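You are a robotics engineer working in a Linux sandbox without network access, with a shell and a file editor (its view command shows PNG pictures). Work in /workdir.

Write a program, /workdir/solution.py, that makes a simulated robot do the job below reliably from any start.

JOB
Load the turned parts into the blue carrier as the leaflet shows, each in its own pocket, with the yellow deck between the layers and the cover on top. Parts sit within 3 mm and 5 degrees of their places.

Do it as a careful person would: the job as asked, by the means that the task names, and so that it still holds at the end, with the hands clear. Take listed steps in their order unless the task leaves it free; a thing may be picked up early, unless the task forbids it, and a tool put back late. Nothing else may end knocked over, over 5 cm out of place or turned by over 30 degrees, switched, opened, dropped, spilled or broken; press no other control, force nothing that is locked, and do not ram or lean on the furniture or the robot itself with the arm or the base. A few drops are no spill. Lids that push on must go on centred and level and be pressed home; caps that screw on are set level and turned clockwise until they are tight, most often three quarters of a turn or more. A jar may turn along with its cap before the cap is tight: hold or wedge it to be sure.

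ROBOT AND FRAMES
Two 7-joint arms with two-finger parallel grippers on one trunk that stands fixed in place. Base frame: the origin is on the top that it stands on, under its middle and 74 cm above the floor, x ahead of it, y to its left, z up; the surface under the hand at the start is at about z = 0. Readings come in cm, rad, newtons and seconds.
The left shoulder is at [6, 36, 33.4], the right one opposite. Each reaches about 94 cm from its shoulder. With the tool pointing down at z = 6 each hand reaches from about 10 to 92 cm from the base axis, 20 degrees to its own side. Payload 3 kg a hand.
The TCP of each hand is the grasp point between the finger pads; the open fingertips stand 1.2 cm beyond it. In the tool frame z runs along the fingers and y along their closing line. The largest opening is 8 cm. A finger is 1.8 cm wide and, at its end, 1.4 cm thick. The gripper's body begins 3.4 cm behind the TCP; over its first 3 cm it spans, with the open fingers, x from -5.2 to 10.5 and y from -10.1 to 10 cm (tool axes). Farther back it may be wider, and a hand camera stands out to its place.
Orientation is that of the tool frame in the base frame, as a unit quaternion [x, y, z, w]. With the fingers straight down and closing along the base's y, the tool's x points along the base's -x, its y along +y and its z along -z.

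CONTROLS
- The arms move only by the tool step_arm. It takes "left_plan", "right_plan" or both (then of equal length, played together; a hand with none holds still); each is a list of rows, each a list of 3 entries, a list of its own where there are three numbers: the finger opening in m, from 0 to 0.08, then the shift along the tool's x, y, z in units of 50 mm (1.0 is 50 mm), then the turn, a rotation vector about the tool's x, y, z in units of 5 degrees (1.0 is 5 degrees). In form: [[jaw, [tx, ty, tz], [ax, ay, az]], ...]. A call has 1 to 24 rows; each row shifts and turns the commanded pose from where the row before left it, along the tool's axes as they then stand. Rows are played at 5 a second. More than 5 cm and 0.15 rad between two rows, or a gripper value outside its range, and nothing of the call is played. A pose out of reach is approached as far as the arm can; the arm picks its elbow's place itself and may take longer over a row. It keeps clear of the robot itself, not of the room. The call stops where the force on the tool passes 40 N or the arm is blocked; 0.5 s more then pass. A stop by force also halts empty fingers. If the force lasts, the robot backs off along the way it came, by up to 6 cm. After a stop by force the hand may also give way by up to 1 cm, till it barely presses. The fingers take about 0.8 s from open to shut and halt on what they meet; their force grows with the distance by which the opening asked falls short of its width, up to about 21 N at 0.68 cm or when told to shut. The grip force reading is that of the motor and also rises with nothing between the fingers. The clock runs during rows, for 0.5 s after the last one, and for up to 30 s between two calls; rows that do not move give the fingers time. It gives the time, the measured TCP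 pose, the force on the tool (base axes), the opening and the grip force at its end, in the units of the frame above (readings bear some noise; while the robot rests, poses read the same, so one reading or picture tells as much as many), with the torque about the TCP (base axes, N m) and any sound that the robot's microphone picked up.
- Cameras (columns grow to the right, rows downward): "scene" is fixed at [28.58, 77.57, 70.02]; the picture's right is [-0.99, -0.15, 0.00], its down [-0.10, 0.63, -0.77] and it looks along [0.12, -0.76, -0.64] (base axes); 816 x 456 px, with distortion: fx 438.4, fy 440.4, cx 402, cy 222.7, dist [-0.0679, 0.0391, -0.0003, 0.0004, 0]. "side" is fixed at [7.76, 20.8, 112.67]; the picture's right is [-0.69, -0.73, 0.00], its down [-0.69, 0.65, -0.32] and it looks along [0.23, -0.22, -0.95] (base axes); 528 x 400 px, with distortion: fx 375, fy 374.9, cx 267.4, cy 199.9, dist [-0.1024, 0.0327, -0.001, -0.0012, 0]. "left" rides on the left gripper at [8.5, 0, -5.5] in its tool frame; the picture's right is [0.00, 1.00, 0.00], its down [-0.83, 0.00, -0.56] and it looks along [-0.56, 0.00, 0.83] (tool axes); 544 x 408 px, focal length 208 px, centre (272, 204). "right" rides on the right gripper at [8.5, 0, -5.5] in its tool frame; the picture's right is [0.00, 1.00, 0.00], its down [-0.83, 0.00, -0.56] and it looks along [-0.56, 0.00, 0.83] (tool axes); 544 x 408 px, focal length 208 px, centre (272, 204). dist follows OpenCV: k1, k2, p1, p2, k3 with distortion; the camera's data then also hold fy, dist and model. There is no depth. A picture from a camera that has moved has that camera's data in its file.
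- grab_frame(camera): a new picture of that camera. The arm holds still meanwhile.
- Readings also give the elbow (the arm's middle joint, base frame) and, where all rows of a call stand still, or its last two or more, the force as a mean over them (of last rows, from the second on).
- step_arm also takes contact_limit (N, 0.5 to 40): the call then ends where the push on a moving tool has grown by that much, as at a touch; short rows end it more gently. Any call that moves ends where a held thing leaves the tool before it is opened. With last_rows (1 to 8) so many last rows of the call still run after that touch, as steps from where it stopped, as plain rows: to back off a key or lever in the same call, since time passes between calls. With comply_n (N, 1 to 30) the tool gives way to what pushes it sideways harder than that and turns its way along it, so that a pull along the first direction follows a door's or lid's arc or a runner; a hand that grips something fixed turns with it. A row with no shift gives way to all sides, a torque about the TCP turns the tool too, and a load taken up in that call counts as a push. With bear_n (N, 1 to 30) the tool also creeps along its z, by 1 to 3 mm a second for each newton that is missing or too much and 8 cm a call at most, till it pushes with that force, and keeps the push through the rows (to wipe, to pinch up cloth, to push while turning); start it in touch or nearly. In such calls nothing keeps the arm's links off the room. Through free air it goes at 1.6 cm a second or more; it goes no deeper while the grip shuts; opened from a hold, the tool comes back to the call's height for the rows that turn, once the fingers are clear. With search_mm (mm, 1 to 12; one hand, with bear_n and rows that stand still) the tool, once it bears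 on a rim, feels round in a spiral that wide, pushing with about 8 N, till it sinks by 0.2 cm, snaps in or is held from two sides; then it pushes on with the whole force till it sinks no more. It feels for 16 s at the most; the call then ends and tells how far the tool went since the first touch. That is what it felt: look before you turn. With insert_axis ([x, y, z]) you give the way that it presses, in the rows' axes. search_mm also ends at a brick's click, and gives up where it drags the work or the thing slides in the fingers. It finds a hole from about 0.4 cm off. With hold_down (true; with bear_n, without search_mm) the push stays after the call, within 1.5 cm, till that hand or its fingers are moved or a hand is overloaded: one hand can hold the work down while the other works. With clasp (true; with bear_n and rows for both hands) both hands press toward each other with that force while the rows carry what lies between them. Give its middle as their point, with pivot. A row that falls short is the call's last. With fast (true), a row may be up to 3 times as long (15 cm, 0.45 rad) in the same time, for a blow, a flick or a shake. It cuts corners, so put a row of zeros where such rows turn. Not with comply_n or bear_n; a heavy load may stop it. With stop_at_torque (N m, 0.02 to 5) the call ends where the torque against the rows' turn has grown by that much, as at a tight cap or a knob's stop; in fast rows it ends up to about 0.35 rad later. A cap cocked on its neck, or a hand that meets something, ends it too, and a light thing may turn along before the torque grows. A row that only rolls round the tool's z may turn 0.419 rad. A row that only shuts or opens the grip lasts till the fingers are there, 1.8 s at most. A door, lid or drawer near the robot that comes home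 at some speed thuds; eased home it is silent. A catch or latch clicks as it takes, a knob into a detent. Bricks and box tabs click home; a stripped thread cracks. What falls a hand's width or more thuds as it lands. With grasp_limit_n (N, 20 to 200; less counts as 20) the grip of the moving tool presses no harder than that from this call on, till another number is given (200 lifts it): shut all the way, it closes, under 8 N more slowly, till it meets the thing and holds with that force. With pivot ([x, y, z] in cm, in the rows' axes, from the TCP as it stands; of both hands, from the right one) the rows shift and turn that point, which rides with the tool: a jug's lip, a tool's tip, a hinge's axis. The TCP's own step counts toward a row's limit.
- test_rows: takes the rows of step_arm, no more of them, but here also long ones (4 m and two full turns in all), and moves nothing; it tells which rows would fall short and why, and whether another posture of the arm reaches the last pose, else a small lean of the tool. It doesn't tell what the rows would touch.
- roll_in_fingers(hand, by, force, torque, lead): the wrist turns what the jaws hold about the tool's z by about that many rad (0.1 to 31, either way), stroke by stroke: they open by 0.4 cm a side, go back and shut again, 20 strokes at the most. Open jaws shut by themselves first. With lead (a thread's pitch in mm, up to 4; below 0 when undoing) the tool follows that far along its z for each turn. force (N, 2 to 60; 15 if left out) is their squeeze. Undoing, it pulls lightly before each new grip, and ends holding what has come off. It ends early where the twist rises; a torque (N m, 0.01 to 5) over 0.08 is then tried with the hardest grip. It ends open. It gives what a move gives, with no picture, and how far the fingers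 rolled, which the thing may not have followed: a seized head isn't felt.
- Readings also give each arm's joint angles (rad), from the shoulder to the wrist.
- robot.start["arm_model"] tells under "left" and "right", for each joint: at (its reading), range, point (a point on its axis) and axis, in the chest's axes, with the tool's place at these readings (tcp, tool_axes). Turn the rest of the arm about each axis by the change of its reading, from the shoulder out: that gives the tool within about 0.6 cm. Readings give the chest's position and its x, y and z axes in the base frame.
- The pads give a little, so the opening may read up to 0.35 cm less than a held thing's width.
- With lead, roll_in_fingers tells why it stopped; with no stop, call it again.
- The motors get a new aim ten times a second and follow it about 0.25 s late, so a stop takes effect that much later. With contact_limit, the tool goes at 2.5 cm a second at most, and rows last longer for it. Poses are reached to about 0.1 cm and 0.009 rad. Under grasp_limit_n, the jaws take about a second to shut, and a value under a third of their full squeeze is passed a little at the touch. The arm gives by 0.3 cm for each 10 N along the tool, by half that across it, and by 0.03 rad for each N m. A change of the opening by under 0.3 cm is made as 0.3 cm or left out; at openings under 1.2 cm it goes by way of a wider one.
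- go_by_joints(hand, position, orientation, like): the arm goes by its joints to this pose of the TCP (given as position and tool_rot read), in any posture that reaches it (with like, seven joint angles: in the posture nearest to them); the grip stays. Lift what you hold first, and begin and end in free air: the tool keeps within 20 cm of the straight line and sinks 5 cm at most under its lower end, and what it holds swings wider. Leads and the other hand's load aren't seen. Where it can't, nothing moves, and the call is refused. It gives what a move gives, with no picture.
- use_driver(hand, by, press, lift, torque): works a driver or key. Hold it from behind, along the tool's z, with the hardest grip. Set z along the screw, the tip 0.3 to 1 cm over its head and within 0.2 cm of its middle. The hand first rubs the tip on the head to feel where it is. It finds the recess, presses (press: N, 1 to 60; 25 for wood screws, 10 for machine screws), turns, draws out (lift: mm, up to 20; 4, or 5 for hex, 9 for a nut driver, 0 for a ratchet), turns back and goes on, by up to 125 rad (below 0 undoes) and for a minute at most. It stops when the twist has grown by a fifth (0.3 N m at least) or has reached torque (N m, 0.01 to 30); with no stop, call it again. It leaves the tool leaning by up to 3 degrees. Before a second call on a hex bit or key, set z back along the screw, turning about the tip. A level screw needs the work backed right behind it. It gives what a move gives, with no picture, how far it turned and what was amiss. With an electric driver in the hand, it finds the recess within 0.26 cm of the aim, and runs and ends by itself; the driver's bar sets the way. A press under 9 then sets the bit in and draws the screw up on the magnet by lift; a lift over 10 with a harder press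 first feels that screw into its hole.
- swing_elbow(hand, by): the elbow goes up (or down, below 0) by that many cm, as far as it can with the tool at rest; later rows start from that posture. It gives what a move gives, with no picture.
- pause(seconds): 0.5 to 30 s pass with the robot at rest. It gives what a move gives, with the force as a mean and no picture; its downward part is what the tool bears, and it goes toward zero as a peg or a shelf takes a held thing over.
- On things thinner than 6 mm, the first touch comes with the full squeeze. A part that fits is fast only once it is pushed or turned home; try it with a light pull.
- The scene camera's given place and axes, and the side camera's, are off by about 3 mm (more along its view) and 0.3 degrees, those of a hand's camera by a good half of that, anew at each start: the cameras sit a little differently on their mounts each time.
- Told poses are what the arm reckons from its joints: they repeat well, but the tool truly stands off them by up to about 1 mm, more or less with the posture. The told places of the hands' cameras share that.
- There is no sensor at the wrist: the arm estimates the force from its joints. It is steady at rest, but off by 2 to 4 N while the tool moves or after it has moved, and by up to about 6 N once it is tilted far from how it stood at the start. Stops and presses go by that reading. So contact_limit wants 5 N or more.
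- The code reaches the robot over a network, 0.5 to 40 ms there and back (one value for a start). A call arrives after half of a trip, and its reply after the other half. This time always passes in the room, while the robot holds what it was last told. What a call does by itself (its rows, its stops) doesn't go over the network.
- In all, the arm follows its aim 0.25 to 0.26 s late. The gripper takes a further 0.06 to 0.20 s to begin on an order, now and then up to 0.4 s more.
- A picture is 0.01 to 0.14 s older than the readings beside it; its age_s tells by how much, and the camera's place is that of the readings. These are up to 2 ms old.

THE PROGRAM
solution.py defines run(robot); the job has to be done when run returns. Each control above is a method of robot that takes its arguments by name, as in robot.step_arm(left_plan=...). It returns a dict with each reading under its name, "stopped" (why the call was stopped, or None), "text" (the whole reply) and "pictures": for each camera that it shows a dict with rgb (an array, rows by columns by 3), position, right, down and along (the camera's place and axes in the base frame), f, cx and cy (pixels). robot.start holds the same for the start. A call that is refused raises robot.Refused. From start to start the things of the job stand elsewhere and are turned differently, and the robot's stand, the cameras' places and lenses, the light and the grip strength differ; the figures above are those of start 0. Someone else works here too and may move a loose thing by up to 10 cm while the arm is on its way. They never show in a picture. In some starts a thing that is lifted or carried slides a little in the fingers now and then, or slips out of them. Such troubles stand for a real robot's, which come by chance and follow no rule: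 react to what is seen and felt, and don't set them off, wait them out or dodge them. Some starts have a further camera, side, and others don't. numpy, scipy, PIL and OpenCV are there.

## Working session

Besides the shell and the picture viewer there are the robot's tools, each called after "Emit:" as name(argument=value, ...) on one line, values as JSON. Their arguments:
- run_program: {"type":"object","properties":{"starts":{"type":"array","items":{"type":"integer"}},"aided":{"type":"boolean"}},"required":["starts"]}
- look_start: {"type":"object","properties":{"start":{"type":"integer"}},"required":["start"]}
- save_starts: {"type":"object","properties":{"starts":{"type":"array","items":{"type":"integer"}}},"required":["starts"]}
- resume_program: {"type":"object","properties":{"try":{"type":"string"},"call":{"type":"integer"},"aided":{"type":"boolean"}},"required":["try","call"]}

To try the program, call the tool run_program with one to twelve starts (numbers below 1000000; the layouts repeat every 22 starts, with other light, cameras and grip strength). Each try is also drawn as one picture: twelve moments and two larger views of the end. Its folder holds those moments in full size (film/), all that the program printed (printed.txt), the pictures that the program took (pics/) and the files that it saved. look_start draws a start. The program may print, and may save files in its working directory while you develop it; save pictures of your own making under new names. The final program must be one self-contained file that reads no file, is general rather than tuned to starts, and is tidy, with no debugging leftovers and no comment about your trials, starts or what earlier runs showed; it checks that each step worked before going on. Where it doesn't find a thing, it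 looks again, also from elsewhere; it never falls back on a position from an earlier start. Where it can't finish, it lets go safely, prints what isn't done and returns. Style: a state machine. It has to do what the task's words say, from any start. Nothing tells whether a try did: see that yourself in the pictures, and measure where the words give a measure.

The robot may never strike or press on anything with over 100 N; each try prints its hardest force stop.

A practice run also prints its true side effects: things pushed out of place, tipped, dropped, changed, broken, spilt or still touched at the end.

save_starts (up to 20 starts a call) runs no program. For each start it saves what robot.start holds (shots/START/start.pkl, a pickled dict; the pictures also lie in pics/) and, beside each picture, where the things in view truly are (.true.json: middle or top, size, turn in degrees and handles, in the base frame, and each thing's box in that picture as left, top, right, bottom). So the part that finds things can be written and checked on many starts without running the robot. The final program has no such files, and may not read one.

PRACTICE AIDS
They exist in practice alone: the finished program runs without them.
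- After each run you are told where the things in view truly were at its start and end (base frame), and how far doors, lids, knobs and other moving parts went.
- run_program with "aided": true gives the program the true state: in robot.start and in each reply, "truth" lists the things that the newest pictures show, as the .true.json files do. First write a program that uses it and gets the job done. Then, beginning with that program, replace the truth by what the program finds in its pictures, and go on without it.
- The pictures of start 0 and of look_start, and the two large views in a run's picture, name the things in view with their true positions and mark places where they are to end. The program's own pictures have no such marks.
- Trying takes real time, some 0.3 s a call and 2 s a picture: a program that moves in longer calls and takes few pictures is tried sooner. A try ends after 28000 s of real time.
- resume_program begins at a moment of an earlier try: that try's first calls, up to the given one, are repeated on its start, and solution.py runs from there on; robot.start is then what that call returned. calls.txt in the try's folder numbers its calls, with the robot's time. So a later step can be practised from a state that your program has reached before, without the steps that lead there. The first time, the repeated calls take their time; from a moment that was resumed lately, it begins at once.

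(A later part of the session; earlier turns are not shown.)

Emit:
run_program(starts=[161,169,168,170,171,173,174,175,176,177], aided=true)

```text
start 161: the program ran to its end; ended at 699 s after 492 calls; force stops 0; side effects: none; picture: runs/019_start161/film.png
truly, at the start (base frame, cm): yellow middle deck middle [50.3, 31.8, 1.8], turned -89.0 degrees; blue carrier cover middle [48.6, -7.7, 1.5], turned -88.0 degrees; large turned spacer middle [41.7, 54.0, 2.5], turned 172.0 degrees; bored bush middle [15.1, 20.7, 1.8], turned 90.0 degrees; large turned spacer middle [30.7, 33.1, 2.5], turned 31.0 degrees; stepped spigot middle [29.1, 49.0, 1.8], turned -3.0 degrees; large turned spacer middle [21.9, 53.3, 2.5], turned 47.0 degrees; bored bush middle [17.7, 12.9, 1.8], turned -33.0 degrees; large turned spacer middle [17.0, -0.2, 2.5], turned 44.0 degrees; bored bush middle [31.0, 42.0, 1.8], turned -104.0 degrees; large turned spacer middle [21.2, -32.7, 2.5], turned 41.0 degrees; stepped spigot middle [27.1, -16.6, 1.8], turned 69.0 degrees; large turned spacer middle [35.2, -22.4, 2.5], turned -16.0 degrees; bored bush middle [53.3, -26.8, 1.8], turned -160.0 degrees; leaflet middle [69.9, 13.2, 13.3], turned -88.0 degrees; ear defenders middle [66.0, 64.0, 4.1], turned -70.0 degrees
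truly, at the end (base frame, cm): yellow middle deck middle [31.5, 10.0, 8.1], turned -90.0 degrees; blue carrier cover middle [31.6, 10.0, 12.0], turned -90.0 degrees; large turned spacer middle [35.5, 10.0, 3.6], turned 120.0 degrees; bored bush middle [27.6, 2.9, 8.5], turned -8.0 degrees; large turned spacer middle [27.6, 2.8, 3.6], turned 69.0 degrees; stepped spigot middle [27.6, 10.0, 8.5], turned -70.0 degrees; large turned spacer middle [35.5, 17.2, 3.6], turned -73.0 degrees; bored bush middle [35.6, 17.2, 8.5], turned -33.0 degrees; large turned spacer middle [27.5, 10.0, 3.6], turned 58.0 degrees; bored bush middle [35.6, 2.9, 8.5], turned -126.0 degrees; large turned spacer middle [35.5, 2.7, 3.6], turned 131.0 degrees; stepped spigot middle [35.5, 10.0, 8.5], turned 99.0 degrees; large turned spacer middle [27.5, 17.3, 3.6], turned -137.0 degrees; bored bush middle [27.6, 17.2, 8.5], turned -152.0 degrees
The carrier is loaded and covered.
clock 699 real 597 cpu 79 calls 492 pics 99 surveys 0
{'step_arm': 249, 'go_by_joints': 100, 'pause': 54, 'grab_frame': 58} 13:49:17

start 169: the program ran to its end; ended at 741 s after 509 calls; force stops 0; side effects: none; picture: runs/019_start169/film.png
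truly, at the start (base frame, cm): yellow middle deck middle [50.1, 5.7, 1.8], turned -93.0 degrees; blue carrier cover middle [50.2, -24.7, 1.5], turned -91.0 degrees; large turned spacer middle [37.3, 16.9, 2.5], turned -13.0 degrees; bored bush middle [45.9, 27.7, 1.8], turned 15.0 degrees; large turned spacer middle [15.5, 20.5, 2.5], turned -18.0 degrees; stepped spigot middle [18.1, 10.9, 1.8], turned 121.0 degrees; large turned spacer middle [29.2, 29.3, 2.5], turned -164.0 degrees; bored bush middle [25.2, -57.0, 1.8], turned 56.0 degrees; large turned spacer middle [14.1, -12.7, 2.5], turned 10.0 degrees; bored bush middle [29.4, 16.8, 1.8], turned -124.0 degrees; large turned spacer middle [31.1, -30.3, 2.5], turned 104.0 degrees; stepped spigot middle [19.6, -44.3, 1.8], turned -30.0 degrees; large turned spacer middle [40.7, -47.9, 2.5], turned 167.0 degrees; bored bush middle [10.4, -21.6, 1.8], turned -47.0 degrees; leaflet middle [70.7, -13.2, 13.3], turned -89.0 degrees; ear defenders middle [66.0, 44.0, 4.1], turned -70.0 degrees
truly, at the end (base frame, cm): yellow middle deck middle [31.5, -10.0, 8.1], turned -90.0 degrees; blue carrier cover middle [31.6, -10.0, 12.0], turned -90.0 degrees; large turned spacer middle [27.5, -10.0, 3.6], turned -65.0 degrees; bored bush middle [27.5, -17.3, 8.5], turned -45.0 degrees; large turned spacer middle [35.5, -2.9, 3.6], turned -147.0 degrees; stepped spigot middle [35.4, -9.9, 8.5], turned 31.0 degrees; large turned spacer middle [35.5, -17.1, 3.6], turned -29.0 degrees; bored bush middle [27.4, -2.8, 8.5], turned -78.0 degrees; large turned spacer middle [27.5, -17.3, 3.6], turned -27.0 degrees; bored bush middle [35.5, -2.7, 8.5], turned -4.0 degrees; large turned spacer middle [27.5, -2.8, 3.6], turned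 76.0 degrees; stepped spigot middle [27.4, -10.0, 8.5], turned -118.0 degrees; large turned spacer middle [35.6, -10.0, 3.6], turned -88.0 degrees; bored bush middle [35.5, -17.3, 8.5], turned -106.0 degrees
The carrier is loaded and covered.
clock 741 real 646 cpu 84 calls 509 pics 102 surveys 0
{'step_arm': 274, 'go_by_joints': 113, 'pause': 56, 'grab_frame': 60} 13:50:06

start 168: the program ran to its end; ended at 680 s after 482 calls; force stops 0; side effects: none; picture: runs/019_start168/film.png
truly, at the start (base frame, cm): yellow middle deck middle [48.9, 25.6, 1.8], turned -95.0 degrees; blue carrier cover middle [48.3, -5.4, 1.5], turned -89.0 degrees; large turned spacer middle [12.0, 20.8, 2.5], turned 51.0 degrees; bored bush middle [34.8, 35.6, 1.8], turned 150.0 degrees; large turned spacer middle [24.8, 42.2, 2.5], turned 20.0 degrees; stepped spigot middle [14.2, 9.2, 1.8], turned 132.0 degrees; large turned spacer middle [20.6, 57.2, 2.5], turned -166.0 degrees; bored bush middle [18.5, -0.1, 1.8], turned 98.0 degrees; large turned spacer middle [32.8, -22.1, 2.5], turned -9.0 degrees; bored bush middle [45.3, 56.8, 1.8], turned 54.0 degrees; large turned spacer middle [32.8, -14.7, 2.5], turned -81.0 degrees; stepped spigot middle [17.0, -26.5, 1.8], turned -2.0 degrees; bored bush middle [39.3, -44.2, 1.8], turned 52.0 degrees; leaflet middle [70.3, 2.9, 13.3], turned -89.0 degrees; blue carrier base middle [31.5, 10.0, 6.1], turned -90.0 degrees; ear defenders middle [66.0, 64.0, 4.1], turned -70.0 degrees
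truly, at the end (base frame, cm): yellow middle deck middle [31.5, 10.0, 8.1], turned -90.0 degrees; blue carrier cover middle [31.5, 10.0, 12.0], turned -90.0 degrees; large turned spacer middle [27.5, 17.3, 3.6], turned -32.0 degrees; bored bush middle [27.6, 2.8, 8.5], turned 22.0 degrees; large turned spacer middle [27.5, 2.8, 3.6], turned -115.0 degrees; stepped spigot middle [27.5, 10.0, 8.5], turned 118.0 degrees; large turned spacer middle [35.5, 17.3, 3.6], turned 51.0 degrees; bored bush middle [35.5, 17.2, 8.5], turned -68.0 degrees; large turned spacer middle [27.5, 9.9, 3.6], turned 29.0 degrees; bored bush middle [35.6, 2.8, 8.5], turned -51.0 degrees; large turned spacer middle [35.5, 9.9, 3.6], turned -66.0 degrees; stepped spigot middle [35.6, 10.0, 8.5], turned -2.0 degrees; bored bush middle [27.5, 17.3, 8.5], turned 135.0 degrees
The carrier is loaded and covered.
clock 680 real 583 cpu 74 calls 482 pics 96 surveys 0
{'step_arm': 246, 'go_by_joints': 95, 'pause': 55, 'grab_frame': 56} 13:49:34

start 170: the program ran to its end; ended at 657 s after 485 calls; force stops 0; side effects: none; picture: runs/019_start170/film.png
truly, at the start (base frame, cm): yellow middle deck middle [50.1, 8.6, 1.8], turned -91.0 degrees; blue carrier cover middle [49.5, -27.5, 1.5], turned -90.0 degrees; large turned spacer middle [49.1, 38.8, 2.5], turned -36.0 degrees; bored bush middle [10.9, 17.0, 1.8], turned -145.0 degrees; large turned spacer middle [26.7, 27.9, 2.5], turned -98.0 degrees; stepped spigot middle [46.2, 28.3, 1.8], turned -158.0 degrees; large turned spacer middle [31.3, 14.3, 2.5], turned 179.0 degrees; bored bush middle [10.7, -53.0, 1.8], turned 66.0 degrees; large turned spacer middle [51.0, -51.9, 2.5], turned 141.0 degrees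; bored bush middle [12.6, 4.9, 1.8], turned -179.0 degrees; large turned spacer middle [34.5, -30.7, 2.5], turned 95.0 degrees; stepped spigot middle [22.9, -38.5, 1.8], turned -111.0 degrees; large turned spacer middle [41.2, -49.5, 2.5], turned -108.0 degrees; bored bush middle [28.9, -60.3, 1.8], turned 97.0 degrees; ear defenders middle [66.0, 44.0, 4.1], turned -70.0 degrees; leaflet middle [69.4, -7.2, 13.3], turned -88.0 degrees
truly, at the end (base frame, cm): yellow middle deck middle [31.5, -10.0, 8.1], turned -90.0 degrees; blue carrier cover middle [31.5, -10.0, 12.0], turned -90.0 degrees; large turned spacer middle [27.4, -10.0, 3.6], turned -134.0 degrees; bored bush middle [27.6, -2.8, 8.5], turned 58.0 degrees; large turned spacer middle [27.5, -2.8, 3.6], turned -166.0 degrees; stepped spigot middle [27.6, -10.0, 8.5], turned -16.0 degrees; large turned spacer middle [27.6, -17.2, 3.6], turned 148.0 degrees; bored bush middle [27.5, -17.2, 8.5], turned -24.0 degrees; large turned spacer middle [35.5, -10.1, 3.6], turned 170.0 degrees; bored bush middle [35.6, -17.1, 8.5], turned -22.0 degrees; large turned spacer middle [35.5, -17.3, 3.6], turned -146.0 degrees; stepped spigot middle [35.5, -10.0, 8.5], turned -103.0 degrees; large turned spacer middle [35.5, -2.7, 3.6], turned -63.0 degrees; bored bush middle [35.5, -2.8, 8.5], turned -166.0 degrees
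The carrier is loaded and covered.
clock 657 real 539 cpu 47 calls 485 pics 99 surveys 0
{'step_arm': 240, 'go_by_joints': 100, 'pause': 55, 'grab_frame': 61} 13:49:30

start 171: the program ran to its end; ended at 783 s after 534 calls; force stops 0; side effects: none; picture: runs/019_start171/film.png
truly, at the start (base frame, cm): yellow middle deck middle [48.8, -3.1, 1.8], turned -90.0 degrees; blue carrier cover middle [49.4, -36.3, 1.5], turned -86.0 degrees; large turned spacer middle [24.1, 11.2, 2.5], turned -133.0 degrees; bored bush middle [15.9, 19.4, 1.8], turned -63.0 degrees; large turned spacer middle [20.7, -0.3, 2.5], turned -131.0 degrees; stepped spigot middle [20.7, -7.1, 1.8], turned 98.0 degrees; large turned spacer middle [44.3, 29.4, 2.5], turned 98.0 degrees; bored bush middle [22.0, -56.2, 1.8], turned 22.0 degrees; large turned spacer middle [41.5, -62.4, 2.5], turned 113.0 degrees; bored bush middle [30.0, 0.5, 1.8], turned 46.0 degrees; large turned spacer middle [28.2, -63.7, 2.5], turned 178.0 degrees; stepped spigot middle [14.2, -45.1, 1.8], turned 90.0 degrees; large turned spacer middle [29.0, -44.7, 2.5], turned 126.0 degrees; bored bush middle [14.6, -50.8, 1.8], turned -105.0 degrees; ear defenders middle [66.0, 34.0, 4.1], turned -70.0 degrees; blue carrier base middle [31.5, -20.0, 6.1], turned -90.0 degrees
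truly, at the end (base frame, cm): yellow middle deck middle [31.5, -20.0, 8.1], turned -90.0 degrees; blue carrier cover middle [31.3, -20.0, 12.0], turned 90.0 degrees; large turned spacer middle [27.5, -12.8, 3.6], turned -141.0 degrees; large turned spacer middle [35.5, -20.1, 3.6], turned -116.0 degrees; stepped spigot middle [35.5, -20.1, 8.5], turned -81.0 degrees; large turned spacer middle [27.5, -19.9, 3.6], turned -14.0 degrees; bored bush middle [35.4, -27.2, 8.5], turned 75.0 degrees; large turned spacer middle [35.4, -27.1, 3.6], turned 29.0 degrees; bored bush middle [27.5, -12.9, 8.5], turned 38.0 degrees; large turned spacer middle [35.4, -12.8, 3.6], turned 65.0 degrees; stepped spigot middle [27.4, -20.0, 8.5], turned -180.0 degrees; large turned spacer middle [27.4, -27.2, 3.6], turned -48.0 degrees; bored bush middle [27.4, -27.3, 8.5], turned -16.0 degrees; brass pusher star middle [30.3, 100.0, 0.7], turned -90.0 degrees; tee handle hex key middle [41.5, 107.5, 6.7], turned -90.0 degrees
The carrier is loaded and covered.
clock 782 real 642 cpu 77 calls 533 pics 105 surveys 0
{'step_arm': 299, 'go_by_joints': 103, 'pause': 59, 'grab_frame': 58} 13:50:38

start 173: the program ran to its end; ended at 725 s after 497 calls; force stops 0; side effects: none; picture: runs/019_start173/film.png
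truly, at the start (base frame, cm): yellow middle deck middle [49.8, 6.1, 1.8], turned -94.0 degrees; blue carrier cover middle [49.4, -29.0, 1.5], turned -93.0 degrees; large turned spacer middle [9.9, 1.4, 2.5], turned 23.0 degrees; bored bush middle [48.1, 27.1, 1.8], turned -170.0 degrees; large turned spacer middle [20.5, 32.6, 2.5], turned 65.0 degrees; stepped spigot middle [29.9, 28.0, 1.8], turned 149.0 degrees; large turned spacer middle [34.1, 12.8, 2.5], turned 22.0 degrees; bored bush middle [10.2, -50.5, 1.8], turned -154.0 degrees; large turned spacer middle [34.3, -38.7, 2.5], turned -115.0 degrees; bored bush middle [22.6, 18.8, 1.8], turned -136.0 degrees; large turned spacer middle [18.0, -10.3, 2.5], turned -118.0 degrees; stepped spigot middle [14.1, -25.5, 1.8], turned -104.0 degrees; large turned spacer middle [40.7, -48.0, 2.5], turned -7.0 degrees; bored bush middle [36.7, -29.7, 1.8], turned -157.0 degrees; leaflet middle [70.4, -6.9, 13.3], turned -94.0 degrees; ear defenders middle [66.0, 44.0, 4.1], turned -70.0 degrees
truly, at the end (base frame, cm): yellow middle deck middle [31.5, -10.0, 8.1], turned -90.0 degrees; blue carrier cover middle [31.5, -10.0, 12.0], turned -90.0 degrees; bored bush middle [27.5, -17.1, 8.5], turned -148.0 degrees; large turned spacer middle [27.5, -17.3, 3.6], turned -10.0 degrees; stepped spigot middle [27.6, -9.9, 8.5], turned -159.0 degrees; large turned spacer middle [35.6, -9.9, 3.6], turned 44.0 degrees; large turned spacer middle [35.5, -17.3, 3.6], turned -33.0 degrees; bored bush middle [35.5, -2.7, 8.5], turned -150.0 degrees; stepped spigot middle [35.5, -9.9, 8.5], turned -119.0 degrees; large turned spacer middle [35.5, -2.9, 3.6], turned 113.0 degrees; bored bush middle [35.6, -17.1, 8.5], turned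 -68.0 degrees
The carrier is loaded and covered.
clock 725 real 611 cpu 87 calls 497 pics 99 surveys 0
{'step_arm': 262, 'go_by_joints': 94, 'pause': 53, 'grab_frame': 61} 13:49:56

start 174: the program ran to its end; ended at 709 s after 518 calls; force stops 0; side effects: none; picture: runs/019_start174/film.png
truly, at the start (base frame, cm): yellow middle deck middle [48.8, 3.0, 1.8], turned -94.0 degrees; blue carrier cover middle [48.9, -27.9, 1.5], turned -94.0 degrees; large turned spacer middle [30.8, 10.7, 2.5], turned -171.0 degrees; bored bush middle [21.5, 19.3, 1.8], turned -45.0 degrees; large turned spacer middle [27.4, 37.2, 2.5], turned -57.0 degrees; stepped spigot middle [36.6, 19.2, 1.8], turned 128.0 degrees; large turned spacer middle [7.6, 19.5, 2.5], turned -81.0 degrees; bored bush middle [16.5, -18.6, 1.8], turned -31.0 degrees; large turned spacer middle [10.7, -46.8, 2.5], turned 53.0 degrees; bored bush middle [51.7, 28.4, 1.8], turned 4.0 degrees; large turned spacer middle [14.8, -6.8, 2.5], turned 86.0 degrees; stepped spigot middle [24.4, -47.9, 1.8], turned 124.0 degrees; large turned spacer middle [31.4, -36.4, 2.5], turned -150.0 degrees; bored bush middle [44.3, -47.3, 1.8], turned -176.0 degrees; leaflet middle [70.8, -15.4, 13.3], turned -90.0 degrees; ear defenders middle [66.0, 44.0, 4.1], turned -70.0 degrees
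truly, at the end (base frame, cm): yellow middle deck middle [31.6, -9.9, 8.1], turned -90.0 degrees; blue carrier cover middle [31.6, -10.0, 12.0], turned -90.0 degrees; large turned spacer middle [27.6, -10.0, 3.6], turned -178.0 degrees; bored bush middle [35.6, -2.6, 8.5], turned -75.0 degrees; large turned spacer middle [35.5, -17.3, 3.6], turned -95.0 degrees; stepped spigot middle [35.5, -10.0, 8.5], turned 99.0 degrees; large turned spacer middle [27.6, -2.8, 3.6], turned -126.0 degrees; bored bush middle [35.6, -17.1, 8.5], turned -61.0 degrees; large turned spacer middle [35.5, -2.7, 3.6], turned -61.0 degrees; bored bush middle [27.6, -17.2, 8.5], turned -145.0 degrees; large turned spacer middle [27.5, -17.3, 3.6], turned 71.0 degrees; stepped spigot middle [27.6, -9.9, 8.5], turned -176.0 degrees; large turned spacer middle [35.5, -10.0, 3.6], turned -142.0 degrees; bored bush middle [27.6, -2.7, 8.5], turned -154.0 degrees
The carrier is loaded and covered.
clock 710 real 607 cpu 66 calls 518 pics 103 surveys 0
{'step_arm': 266, 'go_by_joints': 98, 'pause': 59, 'grab_frame': 59} 13:49:22

start 175: the program ran to its end; ended at 782 s after 498 calls; force stops 0; side effects: none; picture: runs/019_start175/film.png
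truly, at the start (base frame, cm): yellow middle deck middle [50.0, 37.8, 1.8], turned -94.0 degrees; blue carrier cover middle [50.3, 1.5, 1.5], turned -98.0 degrees; large turned spacer middle [32.6, 65.9, 2.5], turned -152.0 degrees; bored bush middle [37.1, 43.8, 1.8], turned -89.0 degrees; large turned spacer middle [10.7, 47.8, 2.5], turned -16.0 degrees; stepped spigot middle [29.5, 39.6, 1.8], turned 52.0 degrees; large turned spacer middle [26.6, 56.6, 2.5], turned -93.0 degrees; bored bush middle [28.3, -3.5, 1.8], turned -75.0 degrees; large turned spacer middle [29.6, -16.9, 2.5], turned -15.0 degrees; bored bush middle [33.9, 50.8, 1.8], turned 60.0 degrees; large turned spacer middle [24.6, -30.6, 2.5], turned 32.0 degrees; stepped spigot middle [35.3, -6.0, 1.8], turned -14.0 degrees; large turned spacer middle [39.1, -30.7, 2.5], turned -113.0 degrees; bored bush middle [11.5, 1.2, 1.8], turned -118.0 degrees; leaflet middle [71.0, 15.9, 13.3], turned -90.0 degrees; blue carrier base middle [31.5, 20.0, 6.1], turned -90.0 degrees
truly, at the end (base frame, cm): yellow middle deck middle [31.2, 20.1, 8.1], turned -90.0 degrees; blue carrier cover middle [31.3, 20.2, 12.0], turned -90.0 degrees; large turned spacer middle [35.2, 27.3, 3.6], turned -77.0 degrees; bored bush middle [35.3, 27.3, 8.5], turned -127.0 degrees; stepped spigot middle [27.3, 20.2, 8.5], turned -30.0 degrees; large turned spacer middle [35.2, 12.9, 3.6], turned -26.0 degrees; bored bush middle [35.3, 12.9, 8.5], turned 75.0 degrees; large turned spacer middle [35.2, 20.1, 3.6], turned -140.0 degrees; bored bush middle [27.1, 12.9, 8.5], turned -78.0 degrees; large turned spacer middle [27.1, 13.0, 3.6], turned 123.0 degrees; stepped spigot middle [35.2, 20.1, 8.5], turned 113.0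 degrees; large turned spacer middle [27.2, 20.2, 3.6], turned 82.0 degrees; bored bush middle [27.2, 27.3, 8.5], turned 159.0 degrees
The carrier is loaded and covered.
clock 782 real 668 cpu 74 calls 498 pics 99 surveys 0
{'step_arm': 325, 'go_by_joints': 119, 'pause': 57, 'grab_frame': 56} 13:50:47

start 176: the program ran to its end; ended at 726 s after 512 calls; force stops 0; side effects: none; picture: runs/019_start176/film.png
truly, at the start (base frame, cm): yellow middle deck middle [49.1, 6.4, 1.8], turned -95.0 degrees; blue carrier cover middle [49.4, -29.1, 1.5], turned -90.0 degrees; large turned spacer middle [42.3, 39.8, 2.5], turned -90.0 degrees; bored bush middle [41.1, 29.3, 1.8], turned -33.0 degrees; large turned spacer middle [13.3, 18.6, 2.5], turned -15.0 degrees; stepped spigot middle [36.9, 11.4, 1.8], turned 93.0 degrees; large turned spacer middle [22.0, 14.7, 2.5], turned -145.0 degrees; bored bush middle [16.0, -47.2, 1.8], turned 37.0 degrees; large turned spacer middle [50.4, -49.7, 2.5], turned -170.0 degrees; bored bush middle [52.4, 29.9, 1.8], turned -154.0 degrees; large turned spacer middle [26.8, -35.4, 2.5], turned 152.0 degrees; stepped spigot middle [8.4, -20.5, 1.8], turned 153.0 degrees; large turned spacer middle [34.4, -57.7, 2.5], turned -87.0 degrees; bored bush middle [29.5, -45.1, 1.8], turned -15.0 degrees; leaflet middle [69.5, -1.5, 13.3], turned -90.0 degrees; ear defenders middle [66.0, 44.0, 4.1], turned -70.0 degrees
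truly, at the end (base frame, cm): yellow middle deck middle [31.4, -10.0, 8.1], turned -90.0 degrees; blue carrier cover middle [31.4, -10.0, 12.0], turned -90.0 degrees; large turned spacer middle [27.5, -10.0, 3.6], turned -134.0 degrees; bored bush middle [35.4, -17.3, 8.5], turned -108.0 degrees; large turned spacer middle [27.5, -2.7, 3.6], turned -33.0 degrees; stepped spigot middle [35.5, -10.0, 8.5], turned 40.0 degrees; large turned spacer middle [35.5, -2.7, 3.6], turned -167.0 degrees; large turned spacer middle [35.5, -10.0, 3.6], turned -155.0 degrees; bored bush middle [27.4, -17.2, 8.5], turned 56.0 degrees; large turned spacer middle [27.5, -17.1, 3.6], turned -72.0 degrees; stepped spigot middle [27.4, -10.0, 8.5], turned -94.0 degrees; large turned spacer middle [35.5, -17.2, 3.6], turned -65.0 degrees; bored bush middle [35.4, -2.9, 8.5], turned 8.0 degrees
The carrier is loaded and covered.
clock 726 real 633 cpu 75 calls 512 pics 102 surveys 0
{'step_arm': 261, 'go_by_joints': 114, 'pause': 58, 'grab_frame': 61} 13:49:54

start 177: the program ran to its end; ended at 690 s after 500 calls; force stops 0; side effects: none; picture: runs/019_start177/film.png
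truly, at the start (base frame, cm): yellow middle deck middle [48.8, 25.1, 1.8], turned -93.0 degrees; blue carrier cover middle [48.5, -4.9, 1.5], turned -90.0 degrees; large turned spacer middle [19.0, 43.5, 2.5], turned -43.0 degrees; bored bush middle [36.4, 46.5, 1.8], turned 77.0 degrees; large turned spacer middle [12.5, 20.8, 2.5], turned -72.0 degrees; stepped spigot middle [26.9, 42.6, 1.8], turned -127.0 degrees; large turned spacer middle [25.4, 30.7, 2.5], turned 41.0 degrees; bored bush middle [7.0, -9.6, 1.8], turned -70.0 degrees; large turned spacer middle [29.1, -24.4, 2.5], turned -136.0 degrees; bored bush middle [44.1, 49.0, 1.8], turned -110.0 degrees; large turned spacer middle [21.0, -11.3, 2.5], turned -72.0 degrees; stepped spigot middle [38.0, -29.5, 1.8], turned -179.0 degrees; large turned spacer middle [46.1, -28.5, 2.5], turned 174.0 degrees; bored bush middle [23.2, -36.8, 1.8], turned 80.0 degrees; leaflet middle [68.8, 8.2, 13.3], turned -92.0 degrees; blue carrier base middle [31.5, 10.0, 6.1], turned -90.0 degrees
truly, at the end (base frame, cm): yellow middle deck middle [31.5, 9.9, 8.1], turned -90.0 degrees; blue carrier cover middle [31.5, 10.0, 12.0], turned -90.0 degrees; large turned spacer middle [27.5, 2.7, 3.6], turned 122.0 degrees; bored bush middle [27.6, 2.7, 8.5], turned 93.0 degrees; stepped spigot middle [27.6, 9.9, 8.5], turned -141.0 degrees; large turned spacer middle [35.5, 17.2, 3.6], turned -2.0 degrees; large turned spacer middle [35.5, 2.7, 3.6], turned -75.0 degrees; bored bush middle [35.6, 2.7, 8.5], turned 93.0 degrees; large turned spacer middle [35.5, 9.9, 3.6], turned -5.0 degrees; stepped spigot middle [35.5, 10.0, 8.5], turned -89.0 degrees; large turned spacer middle [27.5, 10.0, 3.6], turned -110.0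 degrees; bored bush middle [27.6, 17.1, 8.5], turned -137.0 degrees
The carrier is loaded and covered.
clock 690 real 577 cpu 66 calls 500 pics 100 surveys 0
{'step_arm': 249, 'go_by_joints': 97, 'pause': 55, 'grab_frame': 62} 13:49:58
```

```bash
cd /workdir && ls && wc -l src/* && cat build.sh && ls tries 2>/dev/null | tail -15
```

```text
an.py
ba.py
bias.py
build.sh
built.py
calib.py
calls.py
cr.py
dbg.py
dev.py
ed.py
geo.py
kin.py
lg.sh
lib.py
maps.py
mkhand.py
mock.py
mont.py
moves.py
pics
replay.py
runs
shots
show.py
slides.py
slips.py
solution.py
src
srch.py
start0
t_bias.py
t_clut.py
t_col.py
t_dbg.py
t_dead.py
t_fallen.py
t_fit.py
t_hand.py
t_map.py
t_miss.py
t_one.py
t_pads.py
t_plan.py
t_probe.py
t_rank.py
t_rec.py
t_seat.py
t_self.py
t_share.py
t_stock.py
t_survey.py
t_swell.py
t_why.py
tl.py
tlc.sh
tmp
truth.py
  355 src/a_model.py
  291 src/b_vision.py
   89 src/c_search.py
  162 src/d_arm.py
  271 src/e_world.py
  263 src/f_plan.py
  362 src/g_job.py
  103 src/z_dev.py
 1896 total
#!/bin/sh
cd /workdir
if [ "$1" = final ]; then cat src/[a-y]_*.py | grep -v '# DEV$' > solution.py; else cat src/[a-z]_*.py > solution.py; fi
python -c "import solution" && wc -l solution.py
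```

```bash
cd /workdir && cat src/a_model.py
```

```text
"""Load the turned parts into the blue carrier: spacers, deck, spigots and bushes, cover.

Things are found in the hand cameras' pictures by their colour, and then measured by fitting
their known edges. A held thing and its seat are measured by the same camera, so the error of
the camera's mount cancels. A state machine (class Job) takes one thing at a time to its seat.

Lengths are in cm and angles in rad. A pose is a 4 x 4 matrix, in the base frame unless said
otherwise. A thing's own frame lies in the middle of its underside, with z up.
"""

from copy import copy
from dataclasses import dataclass
from enum import Enum, auto
from functools import cached_property
from itertools import product

import cv2
import numpy as np
from scipy.ndimage import binary_erosion, binary_opening, gaussian_filter1d
from scipy.spatial.distance import cdist
from scipy.spatial.transform import Rotation

X, Y, Z = np.eye(3)
DEG = np.pi / 180


# --------------------------------------------------------------------------------------------
# Poses
# --------------------------------------------------------------------------------------------

def make_pose(position=(0, 0, 0), rotation=np.eye(3)):
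    pose = np.eye(4)
    pose[:3, :3], pose[:3, 3] = rotation, position
    return pose


def turn(vector):
    return Rotation.from_rotvec(vector).as_matrix()


def turn_vector(rotation):
    return Rotation.from_matrix(rotation).as_rotvec()


def spin(angle):
    return make_pose(rotation=turn(angle * Z))


def inverse(pose):
    return np.linalg.inv(pose)


def apply(pose, points):
    return points @ pose[:3, :3].T + pose[:3, 3]


def shifted(pose, shift):
    return make_pose(pose[:3, 3] + shift, pose[:3, :3])


def at_height(pose, height):
    return shifted(pose, (height - pose[2, 3]) * Z)


def difference(pose, origin):
    """The shift and the turn, in base axes, that lead from origin to pose."""
    return np.r_[pose[:3, 3] - origin[:3, 3], turn_vector(pose[:3, :3] @ origin[:3, :3].T)]


def displaced(pose, change):
    return make_pose(pose[:3, 3] + change[:3], turn(change[3:]) @ pose[:3, :3])


def norm(vectors):
    return np.linalg.norm(vectors, axis=-1)


def unit(vectors):
    return vectors / np.maximum(norm(vectors), 1e-9)[..., None]


def ramp(value, zero, one):
    return np.clip((value - zero) / (one - zero), 0, 1)


def wrap(angle, period=2 * np.pi):
    return (angle + period / 2) % period - period / 2


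def heading(vector):
    return np.arctan2(vector[1], vector[0])


def tilt(pose):
    return np.arccos(np.clip(pose[2, 2], -1, 1))


def tool_rotation(yaw, pitch=0.0):
    """Fingers down, the camera looking toward yaw; a positive pitch raises the camera."""
    return turn(yaw * Z) @ turn((np.pi + pitch) * Y)


def spokes(count):
    angles = (np.arange(count) + 0.5) * 2 * np.pi / count
    return np.c_[np.cos(angles), np.sin(angles), np.zeros(count)]


def spaced(low, high, step):
    return np.linspace(low, high, int(np.ceil(abs(high - low) / step)) + 1)


def as_spheres(points, radius=0.0):
    return np.c_[points, np.full(len(points), radius)]


def cylinder(radius, bottom, top, x=0.0):
    """Points on the wall of an upright cylinder."""
    ring = radius * spokes(max(8, int(9 * radius))) + x * X
    return np.concatenate([ring + z * Z for z in spaced(bottom, top, 1.0)])


def slab(half_x, half_y, bottom, top):
    """Points on the top and the underside of a box."""
    return np.array(list(product(spaced(-half_x, half_x, 1.0), spaced(-half_y, half_y, 1.0),
                                 (bottom, top))))


# --------------------------------------------------------------------------------------------
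# The things of the job
# --------------------------------------------------------------------------------------------

@dataclass
class Edge:
    """Points on an edge. The picture's channel falls where one crosses it toward `across`."""
    channel: str
    points: np.ndarray
    along: np.ndarray
    across: np.ndarray


def level_edge(channel, points, across):
    return Edge(channel, points, np.cross(across, Z), across)


def gleam(rays, normals):
    """How grey steel looks along these rays: it does where it mirrors the room, not the table."""
    facing = np.maximum(-np.sum(rays * normals, axis=-1), 0)
    return ramp(rays[..., 2] + 2 * facing * normals[..., 2], -0.55, -0.05) * (facing > 0)


class Shape:
    """What parts and plates share. Their first solid is their body."""

    @property
    def box(self):
        return self.solids[0].min(axis=0), self.solids[0].max(axis=0)

    @property
    def middle(self):
        return self.box[1] * Z / 2


@dataclass(eq=False)
class Part(Shape):
    """A turned part: a stack of (radius, top) steps, each with a chamfered top."""
    name: str
    steps: tuple
    grip_height: float
    bore: float = 0.0
    chamfer: float = 0.25
    colour: str = "grey"

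    @property
    def height(self):
        return self.steps[-1][1]

    @property
    def radius(self):
        return self.steps[0][0]

    @property
    def grip_width(self):
        return 2 * self.steps[-1][0]

    @property
    def upturn(self):
        """What turns the part's pose end for end."""
        return make_pose(self.height * Z, turn(np.pi * X))

    @cached_property
    def solids(self):
        bottoms = [0.0] + [top for _, top in self.steps]
        return [cylinder(radius, bottom, top) for (radius, top), bottom in zip(self.steps, bottoms)]

    @cached_property
    def face(self):
        """Points that show the part's colour from above."""
        return (self.steps[-1][0] + self.bore) / 2 * spokes(12) + self.height * Z

    @cached_property
    def skin(self):
        """Patches of the surface: their middles, their normals and their areas."""
        profile = [(self.bore, 0.0)]
        for radius, top in self.steps:
            profile += [(radius, profile[-1][1]), (radius, top)]
        profile.append((self.bore, self.height))
        patches = []
        for start, end in zip(profile, profile[1:]):
            outward, upward = np.subtract(end, start) / 5
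            for (radius, z), out in product(np.linspace(start, end, 11)[1::2], spokes(20)):
                patches.append((radius * out + z * Z, unit(upward * out - outward * Z),
                                np.hypot(outward, upward) * radius * np.pi / 10))
        return [np.array(column) for column in zip(*patches)]

    def edges(self, eye):
        """The outline of the grey end faces; the walls only mirror what is around them."""
        out = spokes(48)
        edges = []
        for radius, top in self.steps:
            rim = radius * out + (top - self.chamfer) * Z
            rim += self.chamfer * (Z - out) * (1 - gleam(unit(rim - eye), unit(out + Z)))[:, None]
            clear = np.ones(len(rim), bool)
            for other_radius, other_top in self.steps:
                if other_top != top:
                    crossing = rim + (eye - rim) * (other_top - rim[:, 2:]) / (eye[2] - rim[:, 2:])
                    ray = np.linspace(rim, crossing, 6) if other_top > top else crossing[None]
                    clear &= norm(ray[..., :2]).min(axis=0) > other_radius + 0.15
            edges.append(level_edge("grey", rim[clear], out[clear]))
            if radius < self.radius:
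                near = ~clear & (np.sum(unit(eye - rim) * out, axis=1) > 0.4)
                edges.append(level_edge("light", rim[near], out[near]))
        return edges


@dataclass(eq=False)
class Plate(Shape):
    """The base, the deck or the cover. Holes and pockets are (x, y, radius) of their walls."""
    name: str
    colour: str
    thickness: float
    holes: tuple
    fittings: tuple
    grip_height: float = 0.0
    grip_width: float = 0.0
    chamfer: float = 0.15
    half_length: float = 14.0
    half_width: float = 7.25
    corner: float = 1.2

    @cached_property
    def solids(self):
        return [slab(self.half_length, self.half_width, 0.0, self.thickness), *self.fittings]

    @cached_property
    def face(self):
        """Points that show the plate's colour from above."""
        points, out = self.outline
        return points - 0.4 * out

    @cached_property
    def skin(self):
        """Patches of the top and the walls: their middles, their normals and their areas."""
        top = np.array(list(product(np.linspace(-1, 1, 57)[1::2] * self.half_length,
                                    np.linspace(-1, 1, 31)[1::2] * self.half_width, [self.thickness])))
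        rim, out = self.outline
        areas = (4 * self.half_length * self.half_width / len(top),
                 4 * (self.half_length + self.half_width) * self.thickness / len(rim))
        return (np.r_[top, rim - self.thickness / 2 * Z], np.r_[np.tile(Z, (len(top), 1)), out],
                np.repeat(areas, (len(top), len(rim))))

    @cached_property
    def outline(self):
        inner = np.array([self.half_length - self.corner, self.half_width - self.corner, 0.0])
        pairs = [(np.sign(out) * inner, out) for out in spokes(12)]
        for side in (-1, 1):
            pairs += [([x, side * inner[1], 0], side * Y) for x in spaced(-inner[0], inner[0], 0.5)]
            pairs += [([side * inner[0], y, 0], side * X) for y in spaced(-inner[1], inner[1], 0.35)]
        points, out = (np.array(column) for column in zip(*pairs))
        return points + self.corner * out + self.thickness * Z, out

    def edges(self, eye):
        points, out = self.outline
        facing = np.sum(unit(eye - points) * out, axis=1)
        wall_shows, wall_hidden = facing > 0.25, facing < 0.0
        edges = [level_edge(self.colour, points[wall_hidden], out[wall_hidden]),
                 level_edge("light", points[wall_shows], out[wall_shows])]
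        ring = spokes(20)
        for x, y, radius in self.holes:
            rim = radius * ring + [x, y, self.thickness - self.chamfer]
            slope = np.sum(unit(rim - eye) * ring, axis=1)
            far, near = slope > 0.28, (slope < -0.15) & (radius > 1)
            rim[near] += self.chamfer * (Z + ring[near])
            edges.append(level_edge("light", rim[far | near], -ring[far | near]))
        return edges


POCKETS = list(product((-7.2, 0.0, 7.2), (-4.0, 4.0)))
POSTS = (-12.2, 12.2)
POST_STEPS = ((1.0, 2.2, 6.3), (0.7, 6.3, 10.5), (0.45, 10.5, 12.2))    # radius, bottom, top

SPACER = Part("spacer", ((2.4, 5.0),), grip_height=3.8)
BUSH = Part("bush", ((2.0, 3.6),), grip_height=2.8, bore=1.1)
SPIGOT = Part("spigot", ((1.6, 2.15), (1.0, 3.6)), grip_height=3.65, chamfer=0.2)
PARTS = (SPACER, BUSH, SPIGOT)
BASE = Plate("carrier", "blue", 2.2,
             holes=tuple((x, y, 2.45) for x, y in POCKETS),
             fittings=tuple(cylinder(*step, x) for x in POSTS for step in POST_STEPS))
DECK = Plate("deck", "yellow", 1.3,
             holes=(*((x, y, 2.05 if x else 1.65) for x, y in POCKETS),
                    *((x, 0.0, 0.78) for x in POSTS)),
             fittings=(slab(3.0, 0.65, 1.3, 3.6),), grip_height=2.9, grip_width=6.0)
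COVER = Plate("cover", "blue", 0.4,
              holes=tuple((x, 0.0, 0.58) for x in POSTS),
              fittings=(cylinder(1.6, 0.4, 3.0),), grip_height=2.3, grip_width=3.2)


@dataclass(eq=False)
class Seat:
    """A thing's place in the carrier's frame, and over what depth it is guided into it."""
    shape: object
    pose: np.ndarray
    depth: float


LAYERS = ([Seat(SPACER, make_pose((x, y, 1.1)), 1.1) for x, y in POCKETS],
          [Seat(DECK, make_pose(6.3 * Z), 5.9)],
          [Seat(BUSH if x else SPIGOT, make_pose((x, y, 6.7)), 0.9) for x, y in POCKETS],
          [Seat(COVER, make_pose(10.5 * Z), 1.7)])
POCKETS_OF = {BASE: LAYERS[0], DECK: LAYERS[2]}


@dataclass(eq=False)
class Thing:
    """A part or a plate. A fallen one neither stands on the table nor sits in a seat."""
    shape: object
    pose: np.ndarray
    seat: Seat = None
    fallen: bool = False

    @property
    def lies(self):
        """Whether it is a fallen part, which has to be stood up before it can be seated."""
        return self.fallen and self.shape in PARTS

    @property
    def place(self):
        return self.pose[:3, 3]

    @property
    def middle(self):
        return apply(self.pose, self.shape.middle)

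    @property
    def solids(self):
        return [apply(self.pose, solid) for solid in self.shape.solids]
```

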